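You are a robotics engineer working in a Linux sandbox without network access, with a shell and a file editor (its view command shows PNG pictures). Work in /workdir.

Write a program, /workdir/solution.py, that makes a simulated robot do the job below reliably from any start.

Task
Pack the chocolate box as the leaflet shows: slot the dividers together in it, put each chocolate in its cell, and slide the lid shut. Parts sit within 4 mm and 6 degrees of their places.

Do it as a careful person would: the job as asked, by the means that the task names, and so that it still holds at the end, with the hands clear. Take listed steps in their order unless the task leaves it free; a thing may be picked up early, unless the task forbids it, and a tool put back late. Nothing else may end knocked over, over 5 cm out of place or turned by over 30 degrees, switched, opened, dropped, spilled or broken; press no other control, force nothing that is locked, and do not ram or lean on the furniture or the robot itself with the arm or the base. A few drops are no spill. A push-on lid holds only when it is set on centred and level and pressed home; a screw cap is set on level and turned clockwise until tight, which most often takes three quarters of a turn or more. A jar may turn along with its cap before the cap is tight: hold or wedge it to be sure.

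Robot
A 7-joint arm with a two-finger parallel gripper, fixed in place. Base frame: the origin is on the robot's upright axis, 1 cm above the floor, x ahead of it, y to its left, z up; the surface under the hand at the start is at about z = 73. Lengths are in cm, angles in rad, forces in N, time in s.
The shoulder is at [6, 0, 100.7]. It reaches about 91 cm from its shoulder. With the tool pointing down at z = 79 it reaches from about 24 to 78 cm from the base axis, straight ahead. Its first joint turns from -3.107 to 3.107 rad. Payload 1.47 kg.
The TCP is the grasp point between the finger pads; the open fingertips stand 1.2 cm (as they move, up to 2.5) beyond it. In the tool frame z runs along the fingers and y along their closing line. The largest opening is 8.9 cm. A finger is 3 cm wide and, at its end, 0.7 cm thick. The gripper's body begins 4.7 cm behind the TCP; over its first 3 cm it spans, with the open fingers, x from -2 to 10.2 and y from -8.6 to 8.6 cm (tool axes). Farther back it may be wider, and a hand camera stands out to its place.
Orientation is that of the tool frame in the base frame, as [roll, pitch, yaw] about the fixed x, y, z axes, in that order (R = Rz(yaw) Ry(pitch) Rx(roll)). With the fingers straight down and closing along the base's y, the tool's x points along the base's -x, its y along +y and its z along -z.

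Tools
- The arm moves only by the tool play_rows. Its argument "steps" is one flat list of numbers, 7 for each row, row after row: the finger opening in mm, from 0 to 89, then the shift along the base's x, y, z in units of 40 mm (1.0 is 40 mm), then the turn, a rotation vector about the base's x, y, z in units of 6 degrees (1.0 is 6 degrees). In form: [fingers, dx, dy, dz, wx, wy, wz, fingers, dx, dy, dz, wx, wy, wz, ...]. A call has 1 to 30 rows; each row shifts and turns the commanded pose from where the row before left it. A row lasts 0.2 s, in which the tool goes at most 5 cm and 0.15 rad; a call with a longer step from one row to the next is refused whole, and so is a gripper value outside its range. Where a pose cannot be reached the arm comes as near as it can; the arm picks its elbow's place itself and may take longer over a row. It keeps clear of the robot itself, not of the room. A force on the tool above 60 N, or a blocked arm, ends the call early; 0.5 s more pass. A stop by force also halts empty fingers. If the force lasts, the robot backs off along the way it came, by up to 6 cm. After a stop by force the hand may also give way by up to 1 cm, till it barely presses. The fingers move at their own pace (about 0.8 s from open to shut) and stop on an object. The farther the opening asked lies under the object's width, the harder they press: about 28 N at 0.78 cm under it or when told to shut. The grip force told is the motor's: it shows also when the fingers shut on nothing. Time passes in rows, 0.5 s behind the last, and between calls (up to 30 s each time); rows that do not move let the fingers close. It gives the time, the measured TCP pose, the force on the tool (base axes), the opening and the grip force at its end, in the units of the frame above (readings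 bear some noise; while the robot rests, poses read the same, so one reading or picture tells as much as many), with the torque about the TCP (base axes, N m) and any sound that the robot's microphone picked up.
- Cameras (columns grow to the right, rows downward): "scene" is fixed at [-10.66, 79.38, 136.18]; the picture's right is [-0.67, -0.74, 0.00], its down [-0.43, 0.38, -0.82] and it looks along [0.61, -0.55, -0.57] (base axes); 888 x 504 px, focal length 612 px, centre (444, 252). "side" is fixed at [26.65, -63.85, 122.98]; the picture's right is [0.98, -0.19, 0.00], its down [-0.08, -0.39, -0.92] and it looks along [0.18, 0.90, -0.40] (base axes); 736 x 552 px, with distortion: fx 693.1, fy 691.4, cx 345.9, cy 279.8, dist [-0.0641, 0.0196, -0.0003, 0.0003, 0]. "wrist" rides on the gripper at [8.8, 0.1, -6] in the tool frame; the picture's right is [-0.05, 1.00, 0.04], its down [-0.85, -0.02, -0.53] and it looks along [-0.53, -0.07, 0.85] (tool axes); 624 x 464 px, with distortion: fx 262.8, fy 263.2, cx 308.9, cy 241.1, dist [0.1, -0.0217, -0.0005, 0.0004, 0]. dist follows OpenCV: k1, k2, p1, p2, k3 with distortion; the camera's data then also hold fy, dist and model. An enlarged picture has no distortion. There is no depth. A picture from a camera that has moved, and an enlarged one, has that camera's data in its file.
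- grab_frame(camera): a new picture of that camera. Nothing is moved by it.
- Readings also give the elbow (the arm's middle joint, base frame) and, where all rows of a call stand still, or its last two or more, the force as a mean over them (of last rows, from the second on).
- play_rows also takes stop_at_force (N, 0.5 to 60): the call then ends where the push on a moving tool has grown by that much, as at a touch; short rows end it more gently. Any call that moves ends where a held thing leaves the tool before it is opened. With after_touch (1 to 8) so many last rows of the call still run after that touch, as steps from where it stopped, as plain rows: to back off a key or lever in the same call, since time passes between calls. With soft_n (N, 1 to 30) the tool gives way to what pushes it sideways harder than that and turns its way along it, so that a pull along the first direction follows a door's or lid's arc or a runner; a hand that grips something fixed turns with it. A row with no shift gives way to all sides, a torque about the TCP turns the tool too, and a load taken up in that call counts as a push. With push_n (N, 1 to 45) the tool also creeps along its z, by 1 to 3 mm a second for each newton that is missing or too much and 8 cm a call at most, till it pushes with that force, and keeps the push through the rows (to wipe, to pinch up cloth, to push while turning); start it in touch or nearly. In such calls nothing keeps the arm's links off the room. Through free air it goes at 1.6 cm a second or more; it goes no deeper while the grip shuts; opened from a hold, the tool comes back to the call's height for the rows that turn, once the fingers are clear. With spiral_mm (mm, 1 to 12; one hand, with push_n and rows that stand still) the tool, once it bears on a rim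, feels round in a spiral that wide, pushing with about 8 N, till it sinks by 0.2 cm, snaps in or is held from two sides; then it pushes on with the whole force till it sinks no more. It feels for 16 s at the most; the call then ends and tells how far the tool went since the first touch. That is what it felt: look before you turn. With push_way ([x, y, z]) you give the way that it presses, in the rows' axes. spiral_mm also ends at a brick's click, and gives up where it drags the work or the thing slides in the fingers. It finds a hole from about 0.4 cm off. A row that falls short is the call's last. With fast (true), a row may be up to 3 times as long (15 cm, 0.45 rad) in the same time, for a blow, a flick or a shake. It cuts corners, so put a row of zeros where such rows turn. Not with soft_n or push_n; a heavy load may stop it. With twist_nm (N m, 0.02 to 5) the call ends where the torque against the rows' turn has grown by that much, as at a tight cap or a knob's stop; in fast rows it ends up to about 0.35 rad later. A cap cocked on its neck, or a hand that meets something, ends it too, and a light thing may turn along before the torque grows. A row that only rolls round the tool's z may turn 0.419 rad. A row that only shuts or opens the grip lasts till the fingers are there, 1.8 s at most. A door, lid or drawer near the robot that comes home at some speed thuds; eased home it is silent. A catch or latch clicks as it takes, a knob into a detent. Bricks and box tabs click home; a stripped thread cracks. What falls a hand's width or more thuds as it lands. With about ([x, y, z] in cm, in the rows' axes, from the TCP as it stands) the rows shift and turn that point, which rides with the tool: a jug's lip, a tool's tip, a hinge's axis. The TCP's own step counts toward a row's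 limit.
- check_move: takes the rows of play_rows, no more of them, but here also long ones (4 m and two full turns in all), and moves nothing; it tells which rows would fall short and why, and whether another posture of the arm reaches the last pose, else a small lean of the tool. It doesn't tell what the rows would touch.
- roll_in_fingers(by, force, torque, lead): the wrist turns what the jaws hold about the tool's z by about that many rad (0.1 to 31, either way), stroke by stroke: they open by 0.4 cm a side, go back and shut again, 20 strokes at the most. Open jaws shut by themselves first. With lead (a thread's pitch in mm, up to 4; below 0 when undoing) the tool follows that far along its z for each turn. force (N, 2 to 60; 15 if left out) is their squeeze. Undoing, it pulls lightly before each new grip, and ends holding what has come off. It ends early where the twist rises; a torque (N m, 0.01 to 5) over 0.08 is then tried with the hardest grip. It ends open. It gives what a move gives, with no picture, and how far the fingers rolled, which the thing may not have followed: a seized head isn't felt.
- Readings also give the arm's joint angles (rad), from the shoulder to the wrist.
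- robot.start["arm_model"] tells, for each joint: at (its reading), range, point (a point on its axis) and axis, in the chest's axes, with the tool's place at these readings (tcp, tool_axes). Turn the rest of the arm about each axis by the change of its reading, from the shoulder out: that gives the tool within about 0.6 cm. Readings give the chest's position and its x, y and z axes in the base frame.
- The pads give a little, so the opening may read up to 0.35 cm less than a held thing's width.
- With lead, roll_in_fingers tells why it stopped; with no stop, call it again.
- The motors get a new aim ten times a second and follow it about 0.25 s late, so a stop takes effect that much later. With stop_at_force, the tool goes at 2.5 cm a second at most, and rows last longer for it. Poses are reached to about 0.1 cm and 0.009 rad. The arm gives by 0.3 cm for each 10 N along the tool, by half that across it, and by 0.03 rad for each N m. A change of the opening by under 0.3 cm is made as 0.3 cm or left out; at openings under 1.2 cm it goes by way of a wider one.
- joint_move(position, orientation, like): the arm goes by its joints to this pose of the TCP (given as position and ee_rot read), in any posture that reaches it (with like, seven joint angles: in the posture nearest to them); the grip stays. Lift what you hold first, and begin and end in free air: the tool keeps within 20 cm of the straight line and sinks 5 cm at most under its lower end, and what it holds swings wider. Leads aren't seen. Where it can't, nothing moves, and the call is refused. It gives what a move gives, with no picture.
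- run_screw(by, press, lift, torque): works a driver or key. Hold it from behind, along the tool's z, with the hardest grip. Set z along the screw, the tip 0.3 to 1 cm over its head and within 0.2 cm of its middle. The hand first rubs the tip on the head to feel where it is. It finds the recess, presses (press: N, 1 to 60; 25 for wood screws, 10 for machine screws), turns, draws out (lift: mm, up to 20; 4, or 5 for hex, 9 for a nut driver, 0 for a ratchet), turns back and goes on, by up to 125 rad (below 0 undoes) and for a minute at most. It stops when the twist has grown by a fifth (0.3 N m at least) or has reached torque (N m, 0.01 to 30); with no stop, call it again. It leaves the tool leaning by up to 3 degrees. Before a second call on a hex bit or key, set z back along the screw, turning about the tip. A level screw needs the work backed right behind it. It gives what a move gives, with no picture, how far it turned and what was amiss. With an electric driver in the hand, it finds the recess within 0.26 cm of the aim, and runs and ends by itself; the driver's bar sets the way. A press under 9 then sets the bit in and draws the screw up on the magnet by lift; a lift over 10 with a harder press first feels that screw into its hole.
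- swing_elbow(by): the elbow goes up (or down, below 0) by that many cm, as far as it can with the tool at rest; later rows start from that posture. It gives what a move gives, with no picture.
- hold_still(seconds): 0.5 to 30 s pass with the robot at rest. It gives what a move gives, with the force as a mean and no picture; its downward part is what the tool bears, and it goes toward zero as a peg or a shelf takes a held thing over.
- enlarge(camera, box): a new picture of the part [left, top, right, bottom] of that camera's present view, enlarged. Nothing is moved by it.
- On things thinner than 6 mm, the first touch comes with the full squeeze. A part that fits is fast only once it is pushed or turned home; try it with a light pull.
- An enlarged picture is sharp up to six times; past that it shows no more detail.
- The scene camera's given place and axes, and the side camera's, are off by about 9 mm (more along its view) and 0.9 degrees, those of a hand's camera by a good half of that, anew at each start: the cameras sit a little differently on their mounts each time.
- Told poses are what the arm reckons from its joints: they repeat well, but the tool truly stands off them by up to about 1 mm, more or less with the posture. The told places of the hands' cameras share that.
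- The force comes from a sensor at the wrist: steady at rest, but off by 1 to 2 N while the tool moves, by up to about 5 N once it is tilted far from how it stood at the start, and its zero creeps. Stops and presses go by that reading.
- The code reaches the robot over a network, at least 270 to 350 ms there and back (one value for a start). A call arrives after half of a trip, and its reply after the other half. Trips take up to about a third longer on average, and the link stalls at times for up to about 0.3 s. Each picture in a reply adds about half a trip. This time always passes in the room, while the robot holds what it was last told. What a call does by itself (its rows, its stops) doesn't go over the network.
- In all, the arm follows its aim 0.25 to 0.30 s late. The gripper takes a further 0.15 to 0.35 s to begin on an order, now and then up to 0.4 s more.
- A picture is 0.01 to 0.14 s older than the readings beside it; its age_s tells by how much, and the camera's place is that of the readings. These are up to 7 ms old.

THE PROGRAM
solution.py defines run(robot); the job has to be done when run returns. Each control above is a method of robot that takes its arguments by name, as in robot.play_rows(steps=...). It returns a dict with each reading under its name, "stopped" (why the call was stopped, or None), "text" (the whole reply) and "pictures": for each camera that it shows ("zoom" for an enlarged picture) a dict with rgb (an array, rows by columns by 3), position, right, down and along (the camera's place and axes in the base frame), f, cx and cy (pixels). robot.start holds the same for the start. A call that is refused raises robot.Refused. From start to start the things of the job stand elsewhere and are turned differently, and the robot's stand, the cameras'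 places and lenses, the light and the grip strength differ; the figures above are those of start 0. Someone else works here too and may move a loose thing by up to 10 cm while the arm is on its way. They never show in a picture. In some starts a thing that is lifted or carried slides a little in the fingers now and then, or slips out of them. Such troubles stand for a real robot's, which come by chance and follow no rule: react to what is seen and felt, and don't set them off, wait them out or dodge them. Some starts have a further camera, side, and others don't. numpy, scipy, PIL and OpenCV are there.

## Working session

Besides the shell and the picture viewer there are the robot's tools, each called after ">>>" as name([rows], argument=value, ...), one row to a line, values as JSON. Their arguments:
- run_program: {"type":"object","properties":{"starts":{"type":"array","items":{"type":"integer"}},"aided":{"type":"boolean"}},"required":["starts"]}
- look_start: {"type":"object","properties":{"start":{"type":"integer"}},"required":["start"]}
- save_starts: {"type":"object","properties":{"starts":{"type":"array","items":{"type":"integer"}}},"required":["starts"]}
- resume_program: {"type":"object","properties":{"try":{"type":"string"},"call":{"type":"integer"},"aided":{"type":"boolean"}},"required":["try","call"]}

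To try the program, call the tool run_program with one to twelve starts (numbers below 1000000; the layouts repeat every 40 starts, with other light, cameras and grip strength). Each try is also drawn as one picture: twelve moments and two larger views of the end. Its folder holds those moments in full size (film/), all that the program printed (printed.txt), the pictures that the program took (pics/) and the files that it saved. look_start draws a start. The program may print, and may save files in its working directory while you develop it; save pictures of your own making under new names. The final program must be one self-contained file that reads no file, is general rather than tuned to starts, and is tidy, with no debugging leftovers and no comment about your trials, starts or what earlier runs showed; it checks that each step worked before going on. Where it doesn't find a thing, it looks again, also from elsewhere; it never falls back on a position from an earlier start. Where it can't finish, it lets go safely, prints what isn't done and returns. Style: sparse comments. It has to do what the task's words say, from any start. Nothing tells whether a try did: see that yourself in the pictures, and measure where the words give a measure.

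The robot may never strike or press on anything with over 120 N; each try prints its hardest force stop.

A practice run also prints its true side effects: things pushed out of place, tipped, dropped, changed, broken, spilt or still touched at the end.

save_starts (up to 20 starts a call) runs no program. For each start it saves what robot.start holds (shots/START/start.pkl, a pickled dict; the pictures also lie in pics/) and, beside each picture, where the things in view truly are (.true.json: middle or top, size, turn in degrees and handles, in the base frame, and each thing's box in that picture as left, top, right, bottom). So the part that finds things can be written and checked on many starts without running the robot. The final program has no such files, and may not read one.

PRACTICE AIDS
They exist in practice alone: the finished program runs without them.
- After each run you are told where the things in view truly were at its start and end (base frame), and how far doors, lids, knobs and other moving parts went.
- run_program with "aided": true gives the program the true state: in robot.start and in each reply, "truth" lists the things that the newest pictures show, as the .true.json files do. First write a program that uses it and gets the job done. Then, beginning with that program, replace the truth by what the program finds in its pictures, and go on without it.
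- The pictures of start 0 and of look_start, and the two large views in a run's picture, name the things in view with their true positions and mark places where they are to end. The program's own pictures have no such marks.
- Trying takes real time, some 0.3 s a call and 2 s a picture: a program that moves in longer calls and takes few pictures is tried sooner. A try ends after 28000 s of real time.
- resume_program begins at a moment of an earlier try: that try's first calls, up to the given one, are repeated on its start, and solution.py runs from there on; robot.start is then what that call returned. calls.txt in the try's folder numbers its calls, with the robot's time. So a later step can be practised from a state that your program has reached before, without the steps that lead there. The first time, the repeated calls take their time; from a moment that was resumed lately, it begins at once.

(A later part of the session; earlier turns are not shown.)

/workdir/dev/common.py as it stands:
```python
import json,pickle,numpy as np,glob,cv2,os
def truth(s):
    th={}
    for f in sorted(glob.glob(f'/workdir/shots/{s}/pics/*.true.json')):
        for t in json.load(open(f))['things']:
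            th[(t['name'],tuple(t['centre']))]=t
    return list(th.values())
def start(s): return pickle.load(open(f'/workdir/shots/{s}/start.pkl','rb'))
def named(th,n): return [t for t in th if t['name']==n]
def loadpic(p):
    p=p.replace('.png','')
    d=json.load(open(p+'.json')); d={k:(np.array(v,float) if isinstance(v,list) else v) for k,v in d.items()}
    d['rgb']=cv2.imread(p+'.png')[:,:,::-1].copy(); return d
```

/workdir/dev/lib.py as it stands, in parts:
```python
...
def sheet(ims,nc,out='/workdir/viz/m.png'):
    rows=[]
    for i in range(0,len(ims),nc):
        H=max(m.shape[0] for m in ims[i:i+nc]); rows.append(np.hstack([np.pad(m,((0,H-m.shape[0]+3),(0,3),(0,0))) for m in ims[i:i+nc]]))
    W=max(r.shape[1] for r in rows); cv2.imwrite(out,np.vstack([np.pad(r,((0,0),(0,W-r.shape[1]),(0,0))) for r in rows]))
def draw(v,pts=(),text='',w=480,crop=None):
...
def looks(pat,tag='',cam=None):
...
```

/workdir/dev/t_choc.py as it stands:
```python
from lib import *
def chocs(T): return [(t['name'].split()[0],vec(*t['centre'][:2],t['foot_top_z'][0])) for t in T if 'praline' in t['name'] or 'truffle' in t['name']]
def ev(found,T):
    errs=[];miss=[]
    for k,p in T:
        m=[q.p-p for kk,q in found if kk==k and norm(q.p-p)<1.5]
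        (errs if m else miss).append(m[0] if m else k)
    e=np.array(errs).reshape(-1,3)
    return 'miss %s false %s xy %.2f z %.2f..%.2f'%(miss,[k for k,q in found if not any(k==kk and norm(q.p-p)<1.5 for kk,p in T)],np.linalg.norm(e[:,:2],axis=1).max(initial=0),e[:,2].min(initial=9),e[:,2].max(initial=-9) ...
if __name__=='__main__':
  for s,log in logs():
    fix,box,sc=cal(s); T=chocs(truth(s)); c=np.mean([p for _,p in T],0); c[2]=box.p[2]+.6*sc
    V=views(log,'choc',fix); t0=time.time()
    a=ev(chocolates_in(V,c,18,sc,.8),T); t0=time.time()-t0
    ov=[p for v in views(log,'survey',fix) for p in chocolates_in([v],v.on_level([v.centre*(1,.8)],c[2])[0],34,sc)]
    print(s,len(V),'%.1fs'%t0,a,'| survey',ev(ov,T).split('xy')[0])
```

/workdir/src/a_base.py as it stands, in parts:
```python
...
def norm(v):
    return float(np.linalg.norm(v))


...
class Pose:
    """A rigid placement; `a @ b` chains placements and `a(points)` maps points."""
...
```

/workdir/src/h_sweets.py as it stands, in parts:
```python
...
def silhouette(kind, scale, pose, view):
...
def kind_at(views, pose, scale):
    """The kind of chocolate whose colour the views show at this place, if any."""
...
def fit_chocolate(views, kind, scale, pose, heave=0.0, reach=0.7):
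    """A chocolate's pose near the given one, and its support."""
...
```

>>> run_program(starts=[1,22,3,8], aided=true)

```text
start 1: the program ran to its end; ended at 593 s after 305 calls; force stops 0; side effects: none; picture: runs/019_start1/film.png
truly, at the start (base frame, cm): chocolate box middle [50.6, 44.2, 75.8], turned 20.0 degrees; long divider middle [23.2, 67.3, 75.4], turned 39.0 degrees; short divider middle [25.6, 62.1, 75.4], turned -157.0 degrees; short divider middle [27.5, 57.3, 75.4], turned -152.0 degrees; short divider middle [27.3, 53.5, 75.4], turned -161.0 degrees; dark chocolate truffle middle [65.3, 13.4, 75.3], turned 28.0 degrees; gold foil praline middle [61.7, 18.6, 75.5], turned 67.0 degrees; white chocolate praline middle [58.3, 10.8, 75.1], turned -162.0 degrees; red foil praline middle [56.9, 14.7, 75.2], turned 118.0 degrees; white chocolate praline middle [66.4, 9.1, 75.1], turned 108.0 degrees; red foil praline middle [56.8, 23.7, 75.2], turned -135.0 degrees; dark chocolate truffle middle [60.9, 4.6, 75.3], turned 105.0 degrees; gold foil praline middle [53.7, 17.7, 75.5], turned 60.0 degrees; sliding lid middle [73.5, 23.6, 75.7], turned 110.0 degrees; chocolate platter middle [60.0, 13.9, 73.8], turned -51.0 degrees
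truly, at the end (base frame, cm): chocolate box middle [50.7, 44.4, 75.8], turned -50.0 degrees; long divider middle [50.7, 44.4, 75.3], turned -50.0 degrees; short divider middle [47.9, 47.8, 75.3], turned -140.0 degrees; short divider middle [50.7, 44.4, 75.3], turned -140.0 degrees; short divider middle [53.6, 41.0, 75.3], turned -140.0 degrees; dark chocolate truffle middle [48.3, 50.9, 75.2], turned 51.0 degrees; gold foil praline middle [51.0, 47.7, 75.4], turned 91.0 degrees; white chocolate praline middle [44.9, 47.8, 75.0], turned -142.0 degrees; red foil praline middle [47.5, 44.7, 75.1], turned -157.0 degrees; white chocolate praline middle [54.0, 44.3, 75.0], turned -168.0 degrees; red foil praline middle [56.7, 40.8, 75.1], turned -126.0 degrees; dark chocolate truffle middle [50.4, 41.3, 75.2], turned 147.0 degrees; gold foil praline middle [53.2, 37.9, 75.4], turned 113.0 degrees; sliding lid middle [73.5, 23.6, 75.7], turned 110.0 degrees; chocolate box leaflet middle [73.6, 60.3, 87.8], turned -42.0 degrees; divider block middle [26.3, 60.4, 74.2], turned -67.0 degrees
#20 calibration 0.98 18.84 [50.51 44.23 73.51] 20.04 [-0.08 -0.009 -0.49]
#24 moving box [0.014 -0.04 -0.006] -70.06 0.70
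#281 Chocolate 8 (white) 1.00 True [0.29 -0.011 0.000]
The lid: the lid's handle is out of reach.
#285 at [68.94 16.12 92.54] 552.20 None
#287 lid at 0.000 -0.03
The lid: the lid's handle is out of reach.
#291 at [69.04 16.19 92.58] 563.90 None
#293 lid at 0.000 -0.03
The lid: the lid's handle is out of reach.
#297 at [69.08 16.18 92.59] 575.50 None
#299 lid at 0.000 -0.03
The lid: the lid's handle is out of reach.
#303 at [68.97 16.20 92.60] 587.30 None
#305 lid at 0.000 -0.03
Not done from this step on. The lid: it did not work after several attempts.

start 22: the program ran to its end; ended at 701 s after 384 calls; force stops 0; side effects: none; picture: runs/019_start22/film.png
truly, at the start (base frame, cm): chocolate box middle [43.9, 43.6, 76.4], turned -51.0 degrees; long divider middle [16.0, 46.2, 76.0], turned 73.0 degrees; short divider middle [17.1, 43.9, 76.0], turned -112.0 degrees; short divider middle [18.5, 41.4, 76.0], turned -103.0 degrees; short divider middle [24.1, 41.1, 76.0], turned -112.0 degrees; dark chocolate truffle middle [33.0, 19.0, 76.0], turned 20.0 degrees; gold foil praline middle [41.6, 12.8, 76.1], turned -79.0 degrees; white chocolate praline middle [36.7, 15.8, 75.8], turned -150.0 degrees; red foil praline middle [47.2, 6.7, 75.9], turned 103.0 degrees; white chocolate praline middle [49.1, 17.0, 75.8], turned -28.0 degrees; red foil praline middle [52.4, 11.8, 75.9], turned 98.0 degrees; dark chocolate truffle middle [43.7, 19.1, 76.0], turned 52.0 degrees; gold foil praline middle [36.7, 23.6, 76.1], turned -79.0 degrees; sliding lid middle [60.9, 29.3, 76.0], turned -150.0 degrees; chocolate platter middle [43.4, 16.7, 74.4], turned -39.0 degrees
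truly, at the end (base frame, cm): chocolate box middle [41.7, 46.4, 76.4], turned -50.0 degrees; long divider middle [41.7, 46.4, 75.9], turned -50.0 degrees; short divider middle [38.8, 50.0, 75.9], turned -140.0 degrees; short divider middle [41.7, 46.4, 75.9], turned -140.0 degrees; short divider middle [44.6, 42.9, 75.9], turned -140.0 degrees; dark chocolate truffle middle [40.9, 43.7, 75.8], turned 62.0 degrees; gold foil praline middle [44.3, 39.8, 76.0], turned -61.0 degrees; white chocolate praline middle [35.4, 50.3, 75.6], turned -141.0 degrees; red foil praline middle [38.3, 46.7, 75.7], turned 127.0 degrees; white chocolate praline middle [44.8, 46.3, 75.6], turned 12.0 degrees; red foil praline middle [47.8, 42.8, 75.7], turned 106.0 degrees; dark chocolate truffle middle [38.9, 53.4, 75.8], turned 70.0 degrees; gold foil praline middle [41.9, 49.9, 76.0], turned -81.0 degrees; sliding lid middle [50.7, 35.5, 78.6], turned -50.0 degrees; divider block middle [18.8, 43.2, 74.8], turned -22.0 degrees; chocolate box leaflet middle [54.2, 66.8, 88.2], turned -52.0 degrees
#19 calibration 0.96 19.35 [43.88 43.61 74.03] -50.96 [0.11 -0.22 -0.47]
#288 lid grip 0.000 0 4.97
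#296 lid in hand 1.00 [0.09 -0.015 -0.06] [-0.000 0.011 -0.004]
#298 lid in hand 0.97 [-0.009 0.018 -0.02] [-0.005 -0.012 0.007]
#307 fed [0.70 -0.20 -0.10] None
#308 fed [0.20 0.30 0.000] None
#312 lid at 0.34 1.65
#316 lid grip 0.000 0 1.05
#324 lid in hand 0.96 [0.09 0.06 -0.81] [0.015 -0.07 -0.004]
#326 lid in hand 0.95 [0.04 -0.10 -0.11] [-0.018 -0.002 0.001]
#335 fed [0.50 0.30 -0.10] None
#336 fed [0.80 -0.20 -0.60] None
#340 lid at 0.24 0.16
#344 lid grip 0.000 0 0.88
#352 lid in hand 0.42 [0.06 0.39 -0.48] [-0.06 -0.06 -0.05]
The lid: the lid does not sit right in the fingers.
#352 at [61.57 21.59 86.54] 648.00 None
#359 lid at 0.24 0.17
#363 lid grip 0.000 0 0.86
#371 lid in hand 0.42 [0.009 0.35 -0.47] [-0.10 -0.06 -0.05]
The lid: the lid does not sit right in the fingers.
#371 at [61.84 22.27 86.48] 680.20 None
#382 box searched 1.00 [-1.96 2.38 0.02]
#384 lid at 0.22 1.01
Not done from this step on. The lid: it did not work after several attempts.

start 3: the program ran to its end; ended at 720 s after 359 calls; force stops 0; side effects: none; picture: runs/019_start3/film.png
truly, at the start (base frame, cm): chocolate box middle [36.4, 55.0, 75.2], turned -125.0 degrees; long divider middle [15.1, 70.7, 74.4], turned 34.0 degrees; short divider middle [21.4, 68.9, 74.9], turned -143.0 degrees; short divider middle [24.3, 65.2, 74.9], turned -144.0 degrees; short divider middle [24.6, 62.6, 74.9], turned -142.0 degrees; dark chocolate truffle middle [43.0, 29.0, 74.9], turned 148.0 degrees; gold foil praline middle [35.2, 34.5, 75.0], turned 59.0 degrees; white chocolate praline middle [39.7, 32.1, 74.6], turned 180.0 degrees; red foil praline middle [48.1, 23.2, 74.7], turned -14.0 degrees; white chocolate praline middle [49.0, 32.2, 74.6], turned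 -116.0 degrees; red foil praline middle [52.2, 28.8, 74.7], turned 100.0 degrees; dark chocolate truffle middle [45.3, 35.6, 74.9], turned -49.0 degrees; gold foil praline middle [38.7, 38.1, 75.0], turned -15.0 degrees; sliding lid middle [64.6, 35.3, 75.0], turned -37.0 degrees; chocolate platter middle [44.4, 30.8, 73.3], turned -45.0 degrees
truly, at the end (base frame, cm): chocolate box middle [28.4, 43.7, 75.2], turned -126.0 degrees; long divider middle [28.4, 43.7, 74.8], turned 55.0 degrees; short divider middle [25.9, 40.2, 74.8], turned 145.0 degrees; short divider middle [30.9, 47.3, 74.8], turned -36.0 degrees; short divider middle [28.4, 43.7, 74.8], turned 144.0 degrees; dark chocolate truffle middle [25.4, 43.2, 74.7], turned 128.0 degrees; gold foil praline middle [22.8, 39.7, 74.9], turned -34.0 degrees; white chocolate praline middle [30.4, 50.3, 74.5], turned 102.0 degrees; red foil praline middle [26.5, 37.2, 74.6], turned -77.0 degrees; white chocolate praline middle [29.1, 40.7, 74.5], turned -138.0 degrees; red foil praline middle [27.8, 46.8, 74.6], turned 38.0 degrees; dark chocolate truffle middle [34.1, 47.7, 74.7], turned 49.0 degrees; gold foil praline middle [31.5, 44.2, 74.9], turned -98.0 degrees; sliding lid middle [25.3, 39.4, 77.5], turned -126.0 degrees; chocolate platter middle [44.4, 30.8, 73.3], turned -45.0 degrees; divider block middle [23.3, 66.6, 73.7], turned -54.0 degrees
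#20 calibration 0.96 18.41 [36.33 54.97 73.07] -125.04 [0.24 0.08 -0.23]
#267 lid grip 10.00 0 3.21
#276 lid in hand 0.99 [-0.06 -0.016 -0.08] [0.001 0.005 0.002]
#278 lid in hand 0.97 [0.02 0.002 0.018] [-0.002 -0.001 -0.001]
#287 fed [-0.30 -1.30 -0.20] None
#288 fed [-0.40 -0.30 -0.50] None
#292 lid at 0.25 2.34
#296 lid grip 0.000 0 0.77
#304 lid in hand 0.72 [-0.06 -0.04 -0.32] [-0.09 -0.02 -0.03]
#306 lid in hand 0.79 [0.07 -0.017 -0.07] [0.08 -0.012 0.03]
#315 fed [0.000 -0.60 -2.20] None
#316 fed [-0.30 0.10 -0.50] None
#322 box searched 1.00 [-2.71 -3.88 -0.008]
#324 lid at 0.38 2.65
#328 lid grip 0.000 0 0.13
#335 lid in hand 0.58 [-0.006 0.04 -0.12] [0.014 -0.06 0.02]
#337 lid in hand 0.62 [0.003 -0.02 -0.08] [-0.003 -0.008 -0.001]
#343 fed [-0.70 -1.20 -0.30] None
#344 fed [0.60 -0.50 0.20] stopped in row 6: the force on the tool changed by as much as was asked; the commanded pose now lies on the row's line, as far along as the tool got
#350 box searched 1.00 [-5.34 -7.58 -0.018]
#352 lid at 0.41 2.72
The lid: the lid's handle is out of reach.
#357 at [18.03 35.19 94.51] 715.20 None
#359 lid at 0.41 2.74
Not done from this step on. The lid: it did not work after several attempts.

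start 8: the program ran to its end; ended at 590 s after 304 calls; force stops 0; side effects: none; picture: runs/019_start8/film.png
truly, at the start (base frame, cm): chocolate box middle [24.9, 54.3, 76.7], turned 21.0 degrees; long divider middle [-2.5, 70.1, 76.3], turned 47.0 degrees; short divider middle [-1.5, 68.2, 76.3], turned -136.0 degrees; short divider middle [0.1, 66.4, 76.3], turned -136.0 degrees; short divider middle [4.3, 61.2, 76.3], turned -133.0 degrees; dark chocolate truffle middle [37.3, 29.9, 76.2], turned 104.0 degrees; gold foil praline middle [49.4, 23.8, 76.4], turned -28.0 degrees; white chocolate praline middle [41.5, 26.5, 76.0], turned 149.0 degrees; red foil praline middle [54.4, 19.2, 76.1], turned -111.0 degrees; white chocolate praline middle [56.6, 22.8, 76.0], turned -174.0 degrees; red foil praline middle [46.5, 30.8, 76.1], turned 107.0 degrees; dark chocolate truffle middle [42.2, 36.8, 76.2], turned 8.0 degrees; gold foil praline middle [53.4, 26.9, 76.4], turned 84.0 degrees; sliding lid middle [59.6, 47.0, 76.5], turned -75.0 degrees; divider block middle [-0.2, 66.9, 75.1], turned -46.0 degrees
truly, at the end (base frame, cm): chocolate box middle [24.9, 54.6, 76.7], turned -19.0 degrees; long divider middle [24.9, 54.6, 76.2], turned -19.0 degrees; short divider middle [20.7, 56.0, 76.2], turned -109.0 degrees; short divider middle [24.9, 54.6, 76.2], turned -109.0 degrees; short divider middle [29.1, 53.1, 76.2], turned -109.0 degrees; dark chocolate truffle middle [26.2, 51.7, 76.1], turned 131.0 degrees; gold foil praline middle [23.5, 57.5, 76.3], turned 12.0 degrees; white chocolate praline middle [27.6, 55.8, 75.9], turned -171.0 degrees; red foil praline middle [22.0, 53.2, 76.0], turned -74.0 degrees; white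 chocolate praline middle [56.6, 22.8, 76.0], turned -174.0 degrees; red foil praline middle [31.9, 54.5, 76.0], turned 144.0 degrees; dark chocolate truffle middle [19.4, 59.0, 76.1], turned 37.0 degrees; gold foil praline middle [30.5, 50.2, 76.3], turned 172.0 degrees; sliding lid middle [59.6, 47.0, 76.5], turned -75.0 degrees; divider block middle [-0.2, 66.9, 75.1], turned -46.0 degrees; chocolate box leaflet middle [32.8, 76.9, 87.9], turned -31.0 degrees
#19 calibration 0.98 18.84 [24.88 54.25 74.42] 20.52 [0.21 -0.24 0.49]
#23 moving box [-0.02 -0.002 -0.004] -40.02 0.70
Chocolate 2 (white): the chocolate is no longer where it was.
#141 at [41.54 26.49 83.19] 283.60 None
#144 Chocolate 2 (white) 0.46 False [0.84 -0.49 0.000]
Chocolate 8 (white): the chocolate is no longer where it was.
#271 at [56.59 22.70 83.20] 527.20 None
#274 Chocolate 8 (white) 0.39 False [0.81 -0.35 0.000]
Chocolate 8 (white): the chocolate is no longer where it was.
#281 at [56.56 22.69 83.12] 546.10 None
#284 Chocolate 8 (white) 0.43 False [0.90 -0.29 0.000]
Chocolate 8 (white): the chocolate is no longer where it was.
#291 at [56.61 22.75 83.19] 564.70 None
#294 Chocolate 8 (white) 0.50 False [0.84 -0.36 0.000]
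Chocolate 8 (white): the chocolate is no longer where it was.
#301 at [56.56 22.80 83.27] 583.50 None
#304 Chocolate 8 (white) 0.54 False [0.84 -0.35 0.000]
Not done from this step on. Chocolate 8 (white): it did not work after several attempts.
```

```bash
cd /workdir/dev; cat > /tmp/t.py <<'E'
from t_choc import *
import lib
ims=[]
for r in ('019_start22','019_start3'):
    for l in list(looks(r,'Lid.'))[3:8]:
        if len(ims)%4==1 and l.cam=='wrist': continue
        ims.append(draw(l.view,[],l.tags[0],370))
    ims=ims[:4] if len(ims)<6 else ims[:8]
H=[l for l in looks('019_start8','Chocolate.fetch') if l.tags[0]=='Chocolate.fetch' and 'white' in l.step][:4]
for l in H:
    p=min([p for k,p in chocs(l.truth)],key=lambda p:norm(p-l.tool.p))
    pose,score=fit_chocolate([l.view],'white',l.scale,Pose(p)); lib.DEBUG=2; kind_at([l.view],pose,l.scale)
    ims.append(draw(l.view,[silhouette('white',l.scale,pose,l.view).points],'%.2f'%score,370))
sheet(ims,4)
E
PYTHONPATH=$PYTHONPATH:. python /tmp/t.py
```

```text
[0.    0.    0.807 0.179]
[0.    0.    1.12  0.134]
[0.    0.    0.26  0.469]
[0.    0.    0.365 0.335]
```

View /workdir/viz/m.png

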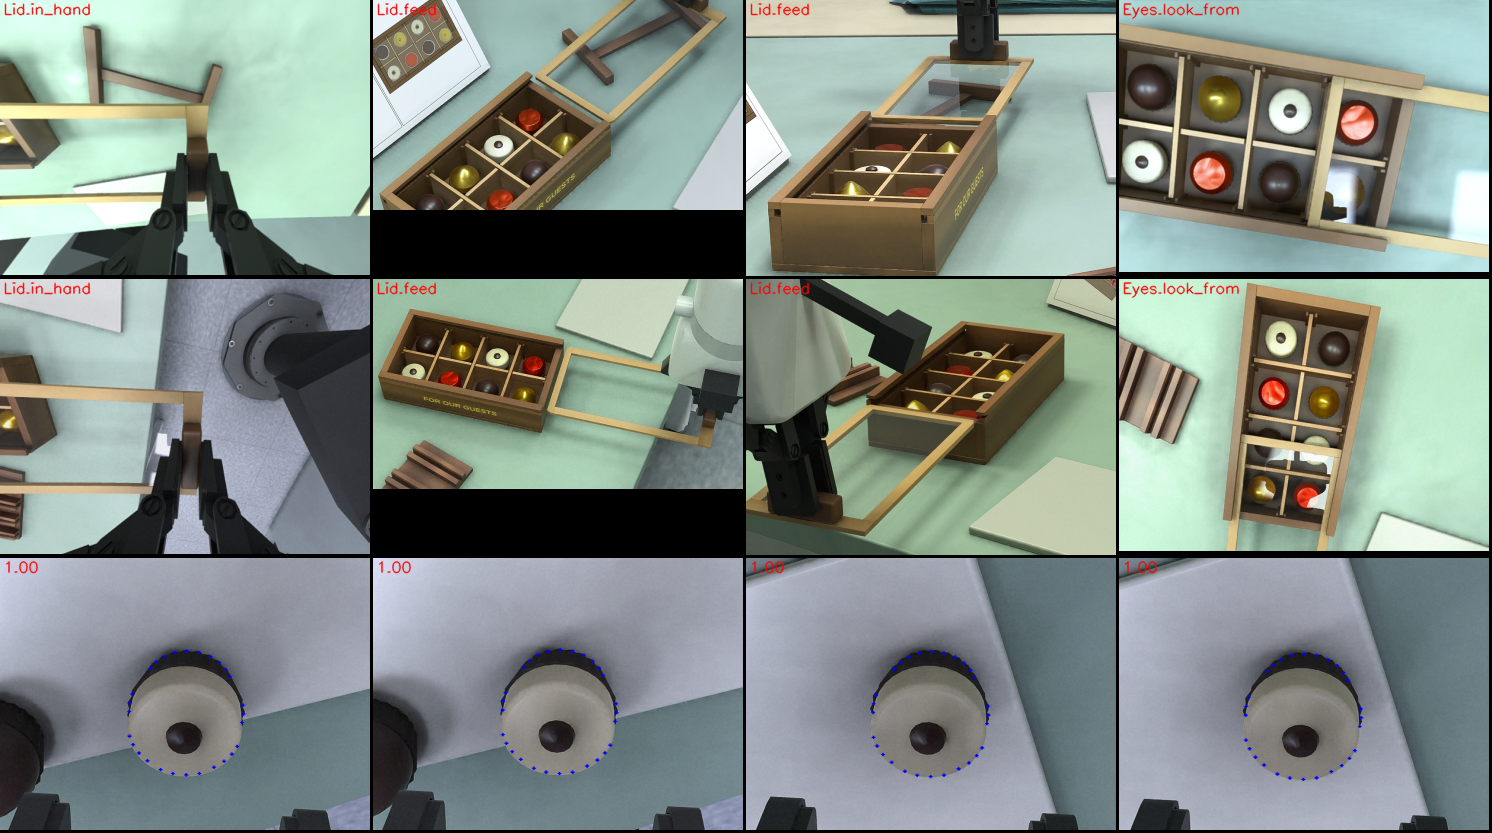

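```bash
cd /workdir && ls . src dev exp && wc -l src/*.py && cat build.sh && cat src/a_base.py src/a_debug.py src/b_arm.py
```

```text
.:
__pycache__
build.sh
dev
exp
pics
runs
shots
solution.py
src
start0
viz

dev:
cal.pkl
common.py
geo0.py
geo1.py
geo2.py
lib.py
mont.py
ratios.py
sub.py
summ.py
summ2.py
summ3.py
t_box.py
t_cal.py
t_calls.py
t_cell.py
t_cell2.py
t_chart.py
t_choc.py
t_div.py
t_grips.py
t_lid.py
tile.py
x_box.npy
x_boxz.npy

exp:
drop.py
e1.py
e2.py
e3.py
e4.py
e5.py
grip.py
lib0.py
spy.py

src:
a_base.py
a_debug.py
b_arm.py
c_view.py
c_w.py
d_kit.py
e_leaflet.py
f_box.py
g_dividers.py
h_sweets.py
j_job.py
k_steps.py
  147 src/a_base.py
   17 src/a_debug.py
  188 src/b_arm.py
  200 src/c_view.py
   69 src/c_w.py
   21 src/d_kit.py
   61 src/e_leaflet.py
   47 src/f_box.py
   76 src/g_dividers.py
   85 src/h_sweets.py
  142 src/j_job.py
  512 src/k_steps.py
 1565 total
cd /workdir; cat src/[a-y]_*.py "$@" > solution.py; python -m py_compile solution.py && wc -l solution.py
"""Packs the chocolate box: dividers, chocolates as the leaflet's chart shows, then the lid."""
import copy
import itertools
import math
from functools import cached_property

import cv2
import numpy as np
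from scipy import ndimage
from scipy.spatial.transform import Rotation

X, Y, Z = np.eye(3)
DEG = math.pi / 180


class Trouble(Exception):
    """A step that did not work."""


# ---------------------------------------------------------------- geometry

def vec(*values):
    return np.array(values, float)


def unit(v):
    return v / (np.linalg.norm(v, axis=-1, keepdims=True) + 1e-12)


def norm(v):
    return float(np.linalg.norm(v))


def flat(v):
    return v * vec(1, 1, 0)


def wrap(angle, period=2 * math.pi):
    return (angle + period / 2) % period - period / 2


def heading(v):
    return math.atan2(v[1], v[0])


def toward(angle):
    return np.stack([np.cos(angle), np.sin(angle), np.zeros_like(angle)], -1)


def turn(rotvec):
    return cv2.Rodrigues(np.asarray(rotvec, float))[0]


def turn_of(matrix):
    return Rotation.from_matrix(matrix).as_rotvec()


def turn_between(a, b):
    axis = np.cross(a, b)
    return unit(axis) * math.atan2(norm(axis), a @ b)


def lattice(xs, ys, zs=(0,)):
    return np.array(list(itertools.product(xs, ys, zs)), float)


def ring(centre, radius, count=16):
    return centre + radius * toward(np.arange(count) * 2 * math.pi / count)


class Pose:
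    """A rigid placement; `a @ b` chains placements and `a(points)` maps points."""

    def __init__(self, p=(0, 0, 0), R=np.eye(3)):
        self.p, self.R = np.array(p, float), np.array(R, float)
        self.x, self.y, self.z = self.R.T

    def __matmul__(self, other):
        return Pose(self(other.p), self.R @ other.R)

    def __call__(self, points):
        return np.asarray(points, float) @ self.R.T + self.p

    def inv(self):
        return Pose(-self.p @ self.R, self.R.T)

    def moved(self, shift):
        return Pose(self.p + shift, self.R)

    def nudged(self, six):
        return self @ Pose(six[:3], turn(six[3:6]))

    def reversed(self):
        return self @ level((0, 0, 0), math.pi)

    def gap(self, other):
        return norm(self.p - other.p), norm(turn_of(self.R @ other.R.T))

    def blend(self, other, share):
        return Pose(self.p + share * (other.p - self.p),
                    turn(share * turn_of(other.R @ self.R.T)) @ self.R)

    @property
    def yaw(self):
        return heading(self.x)

    @property
    def tilt(self):
        return math.acos(min(1.0, abs(self.z[2])))


def level(p, yaw):
    return Pose(p, turn(Z * yaw))


def pointing_down(yaw):
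    return turn(Z * yaw) @ np.diag([1.0, -1.0, -1.0])


class Outline:
    """Points on a thing's edges, each with a stretch of edge and the way into the thing."""

    def __init__(self, points, along, inward, layer="wood"):
        self.points, self.along, self.inward, self.layer = points, along, inward, layer

    @classmethod
    def of(cls, edges, spacing=0.6, layer="wood"):
        rows = []
        for start, end, inward in edges:
            span = np.subtract(end, start)
            count = max(2, round(norm(span) / spacing))
            rows += [(start + span * (i + 0.5) / count, span / count, inward) for i in range(count)]
        return cls(*np.array(rows, float).transpose(1, 0, 2), layer)

    def at(self, pose, scale=1.0):
        return Outline(pose(self.points * scale), scale * self.along @ pose.R.T,
                       self.inward @ pose.R.T, self.layer)

    def part(self, keep):
        return Outline(self.points[keep], self.along[keep], self.inward[keep], self.layer)


def mirrored(edges, axis):
    flip = 1 - 2 * axis
    return edges + [tuple(flip * v for v in edge) for edge in edges]


DEBUG = 0
NOTES = []
VERBOSE = 1


def note(*items, level=1):
    def text(v):
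        if isinstance(v, (np.ndarray, list, tuple)):
            return '[' + ' '.join(text(u) for u in v) + ']'
        return ('%.3f' % v if abs(v) < 0.02 else '%.2f' % v) if isinstance(v, (float, np.floating)) else str(v)
    line = ' '.join(text(v) for v in items)
    NOTES.append('#%d ' % len(CALLS) + line)
    if level <= VERBOSE:
        print(NOTES[-1])


CALLS = []
# ---------------------------------------------------------------- the arm

WIDE, HOVER, CARRY = 8.9, 8.8, 10.5
HAND = np.array([(0, 4, 0, 2.2), (0, -4, 0, 2.2), (0, 5.5, -5.5, 3.2), (0, -5.5, -5.5, 3.2),
                 (0, 0, -11, 6.5), (0, 0, -18, 5.5), (0, 0, -26, 7), (10, 0, -7, 3), (-6, 0, -12, 3)])


def fingertip(opening):
    """How far the fingertips stand beyond the TCP."""
    return math.sqrt(5.47 ** 2 - ((opening - 1.9) / 2) ** 2) - 2.97


def finger_room(pose, opening, points):
    """How far the points stay from the fingers."""
    local = pose.inv()(np.reshape(points, (-1, 3)))
    x, y, z = abs(local[:, 0]), abs(local[:, 1]) - opening / 2, local[:, 2] - fingertip(opening)
    plate = np.max([x - 1.5, y - 0.7, z], 0)
    backing = np.max([x - 0.85, y - 1.35, z + 0.75], 0)
    return np.minimum(plate, backing).min(initial=9.0)


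def grips(tip, width, yaws=(0, math.pi)):
    """Tool poses that put the fingertips at this point of a part, each with the cost of its lean."""
    for yaw, lean in itertools.product(yaws, range(-35, 36, 5)):
        R = pointing_down(yaw) @ turn(Y * lean * DEG)
        yield abs(lean) / 10, Pose(tip - R[:, 2] * fingertip(width), R)


def skewed(pose, degrees):
    """The pose leant across the closing line; a light part follows the pads as it is lifted."""
    return pose @ Pose(2 * Z, turn(X * degrees * DEG)) @ Pose(-2 * Z)


class Slipped(Trouble):
    """The held thing left the fingers."""


class Arm:
    def __init__(self, robot):
        self.robot = robot
        self.note(robot.start)
        self.shoulder = np.add(robot.start["chest position"], robot.start["arm_model"]["point"][1])
        self.asked = WIDE
        self.table = 74.0
        self.leaflet = None

    def note(self, reply):
        self.reply, self.opening = reply, reply["opening"]
        self.pose = Pose(reply["position"], Rotation.from_euler("xyz", reply["ee_rot"]).as_matrix())

    def bearing(self, point):
        return heading(point - self.shoulder)

    def radius(self, point):
        return norm(flat(point - self.shoulder))

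    def posture(self, pose):
        """With the elbow up: the wrist's distance from the shoulder, its bend and its roll."""
        flange = pose.p - 24.7 * pose.z - self.shoulder
        forearm = flat(flange)
        for _ in range(3):
            side = unit(forearm - pose.z * (forearm @ pose.z))
            wrist = flange - 7.6 * side
            stretch = norm(wrist)
            fold = math.acos(min(1.0, (stretch ** 2 + 35.1 ** 2 - 29.8 ** 2) / (2 * 35.1 * stretch)))
            pitch = math.asin(wrist[2] / stretch) - fold - 0.222
            forearm = math.cos(pitch) * unit(flat(wrist)) + math.sin(pitch) * Z
        bend = math.asin(pose.z @ np.cross(unit(np.cross(Z, wrist)), forearm) * 0.999)
        return stretch, bend, math.atan2(side @ pose.y, side @ pose.x)

    def room(self, pose):
        """The hand's distance from the leaflet."""
        if self.leaflet is None:
            return 99.0
        frame, span = self.leaflet
        centres = (pose(HAND[:, :3]) - frame.p) @ frame.R
        return (np.linalg.norm(centres - np.clip(centres, *span), axis=1) - HAND[:, 3]).min()

    def effort(self, *poses):
        """Zero for easy poses, growing for awkward ones, infinite for impossible ones."""
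        total = 0.0
        for pose in poses:
            stretch, bend, roll = self.posture(pose)
            room, lowest = self.room(pose), (pose(HAND[2:, :3])[:, 2] - HAND[2:, 3]).min()
            if not (19 < stretch < 64 and self.radius(pose.p) > 26 and bend > 0.25
                    and abs(roll) < 2.75 and room > -1 and lowest > self.table + 3):
                return math.inf
            total += (max(0, stretch - 60) / 4 + max(0, 24 - stretch) / 5 + 3 * max(0, 0.5 - bend)
                      + max(0, abs(roll) - 2.2) + max(0, 3 - room) ** 2)
        return total

    def play(self, poses, **options):
        """Runs through the poses and tells whether something stopped the arm."""
        for first in range(0, len(poses), 30):
            rows, before = [], self.pose
            for pose in poses[first:first + 30]:
                rows += [10 * self.asked, *(pose.p - before.p) / 4,
                         *turn_of(pose.R @ before.R.T) / (6 * DEG)]
                before = pose
            self.note(self.robot.play_rows(steps=[float(v) for v in rows], **options))
            if "left the tool" in (self.reply["stopped"] or ""):
                raise Slipped("the part slipped out of the fingers")
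            if self.reply["stopped"] or self.pose.gap(before)[0] > 0.9 or self.pose.gap(before)[1] > 0.03:
                return True
        return False

    def steps(self, start, goal, pace):
        distance, angle = start.gap(goal)
        count = max(1, math.ceil(max(distance / pace, angle / min(0.11, 0.06 * pace))))
        return [start.blend(goal, (i + 1) / count) for i in range(count)]

    def line(self, goal, pace=2.0):
        if self.play(self.steps(self.pose, goal, pace) + [goal]):
            raise Trouble("the arm was held up")

    def feel(self, goal, force=5.0, pace=0.5):
        """Moves slowly and tells whether it touched something on the way."""
        return self.play(self.steps(self.pose, goal, pace), stop_at_force=force)

    def settle(self, goal, tolerance=0.05, lever=8.0):
        """Small corrections fall in the motors' dead band, so each goes by a short detour."""
        for _ in range(6):
            shift, angle = goal.p - self.pose.p, goal.gap(self.pose)[1]
            if norm(shift * (1, 1, 0.6)) < tolerance and angle * lever < tolerance:
                return
            self.play([goal.nudged(vec(0, 0, 0, 0, 0, 0.02)).moved(0.4 * Z), goal, goal])
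            tolerance *= 1.1

    def jaws(self, opening):
        self.asked = min(max(opening, 0.0), WIDE)
        self.play([self.pose])

    def rise(self, height, pace=2.0):
        """Lifts the TCP to this height over the table, drawing in if the reach ends."""
        goal = self.pose.moved(max(0.0, self.table + height - self.pose.p[2]) * Z)
        while self.posture(goal)[0] > max(64.4, self.posture(self.pose)[0]):
            goal = goal.moved(-0.1 * toward(self.bearing(goal.p)))
        if goal.gap(self.pose)[0] > 0.2:
            self.line(goal, pace)

    def route(self, goal, inward, upward, pace):
        """Poses to the goal by a bowed path, along which the wrist never turns through its stop."""
        def angles(pose):
            lean = turn_between(-Z, pose.z)
            own = turn(-Z * self.bearing(pose.p))
            return np.r_[own @ lean, heading(own @ turn(-lean) @ pose.x)]

        def at(share):
            p = self.pose.p + share * (goal.p - self.pose.p)
            bearing = self.bearing(p)
            bow = min(1.0, 2 * math.sin(math.pi * share))
            p = p + bow * (upward * Z - min(inward, self.radius(p) - 34) * toward(bearing))
            mixed = first + share * (last - first)
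            return Pose(p, turn(Z * bearing) @ turn(mixed[:3]) @ pointing_down(mixed[3]))

        first, last = angles(self.pose), angles(goal)
        shares = np.linspace(0, 1, 61)
        fine = [at(share) for share in shares]
        rows = np.cumsum([0] + [max(np.divide(a.gap(b), (pace, 0.03 * pace))) + 1e-9
                                for a, b in zip(fine, fine[1:])])
        count = math.ceil(rows[-1]) + 2
        speeds = np.minimum(1, np.minimum(np.arange(1, count + 1), np.arange(count, 0, -1)) / 2.5)
        return [at(share) for share in np.interp(np.cumsum(speeds) / speeds.sum(), rows / rows[-1], shares)]

    def travel(self, goal, pace=3.7):
        needed = min(2.0, self.room(self.pose), self.room(goal)) - 0.3
        for inward, upward in ((0, 0), (4, 0), (9, 0), (15, 4), (24, 8)):
            path = self.route(goal, inward, upward, pace)
            if all(self.room(pose) > needed and self.posture(pose)[0] < 64.5 for pose in path):
                break
        if self.play(path + [goal]):
            if self.reply["stopped"]:
                raise Trouble("the arm met something on its way")
            self.lift_elbow(1)
            if self.play(self.route(goal, 0, 0, pace) + [goal]):
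                raise Trouble("the arm does not reach its goal")
        self.lift_elbow(6)

    def lift_elbow(self, allowed):
        """Brings the elbow back up once it hangs this far to one side."""
        across = unit(np.cross(Z, self.pose.p - 24.7 * self.pose.z - self.shoulder))
        if abs(across @ (self.reply["elbow"] - self.shoulder)) > allowed:
            try:
                self.note(self.robot.swing_elbow(by=15))
            except self.robot.Refused:
                pass
```

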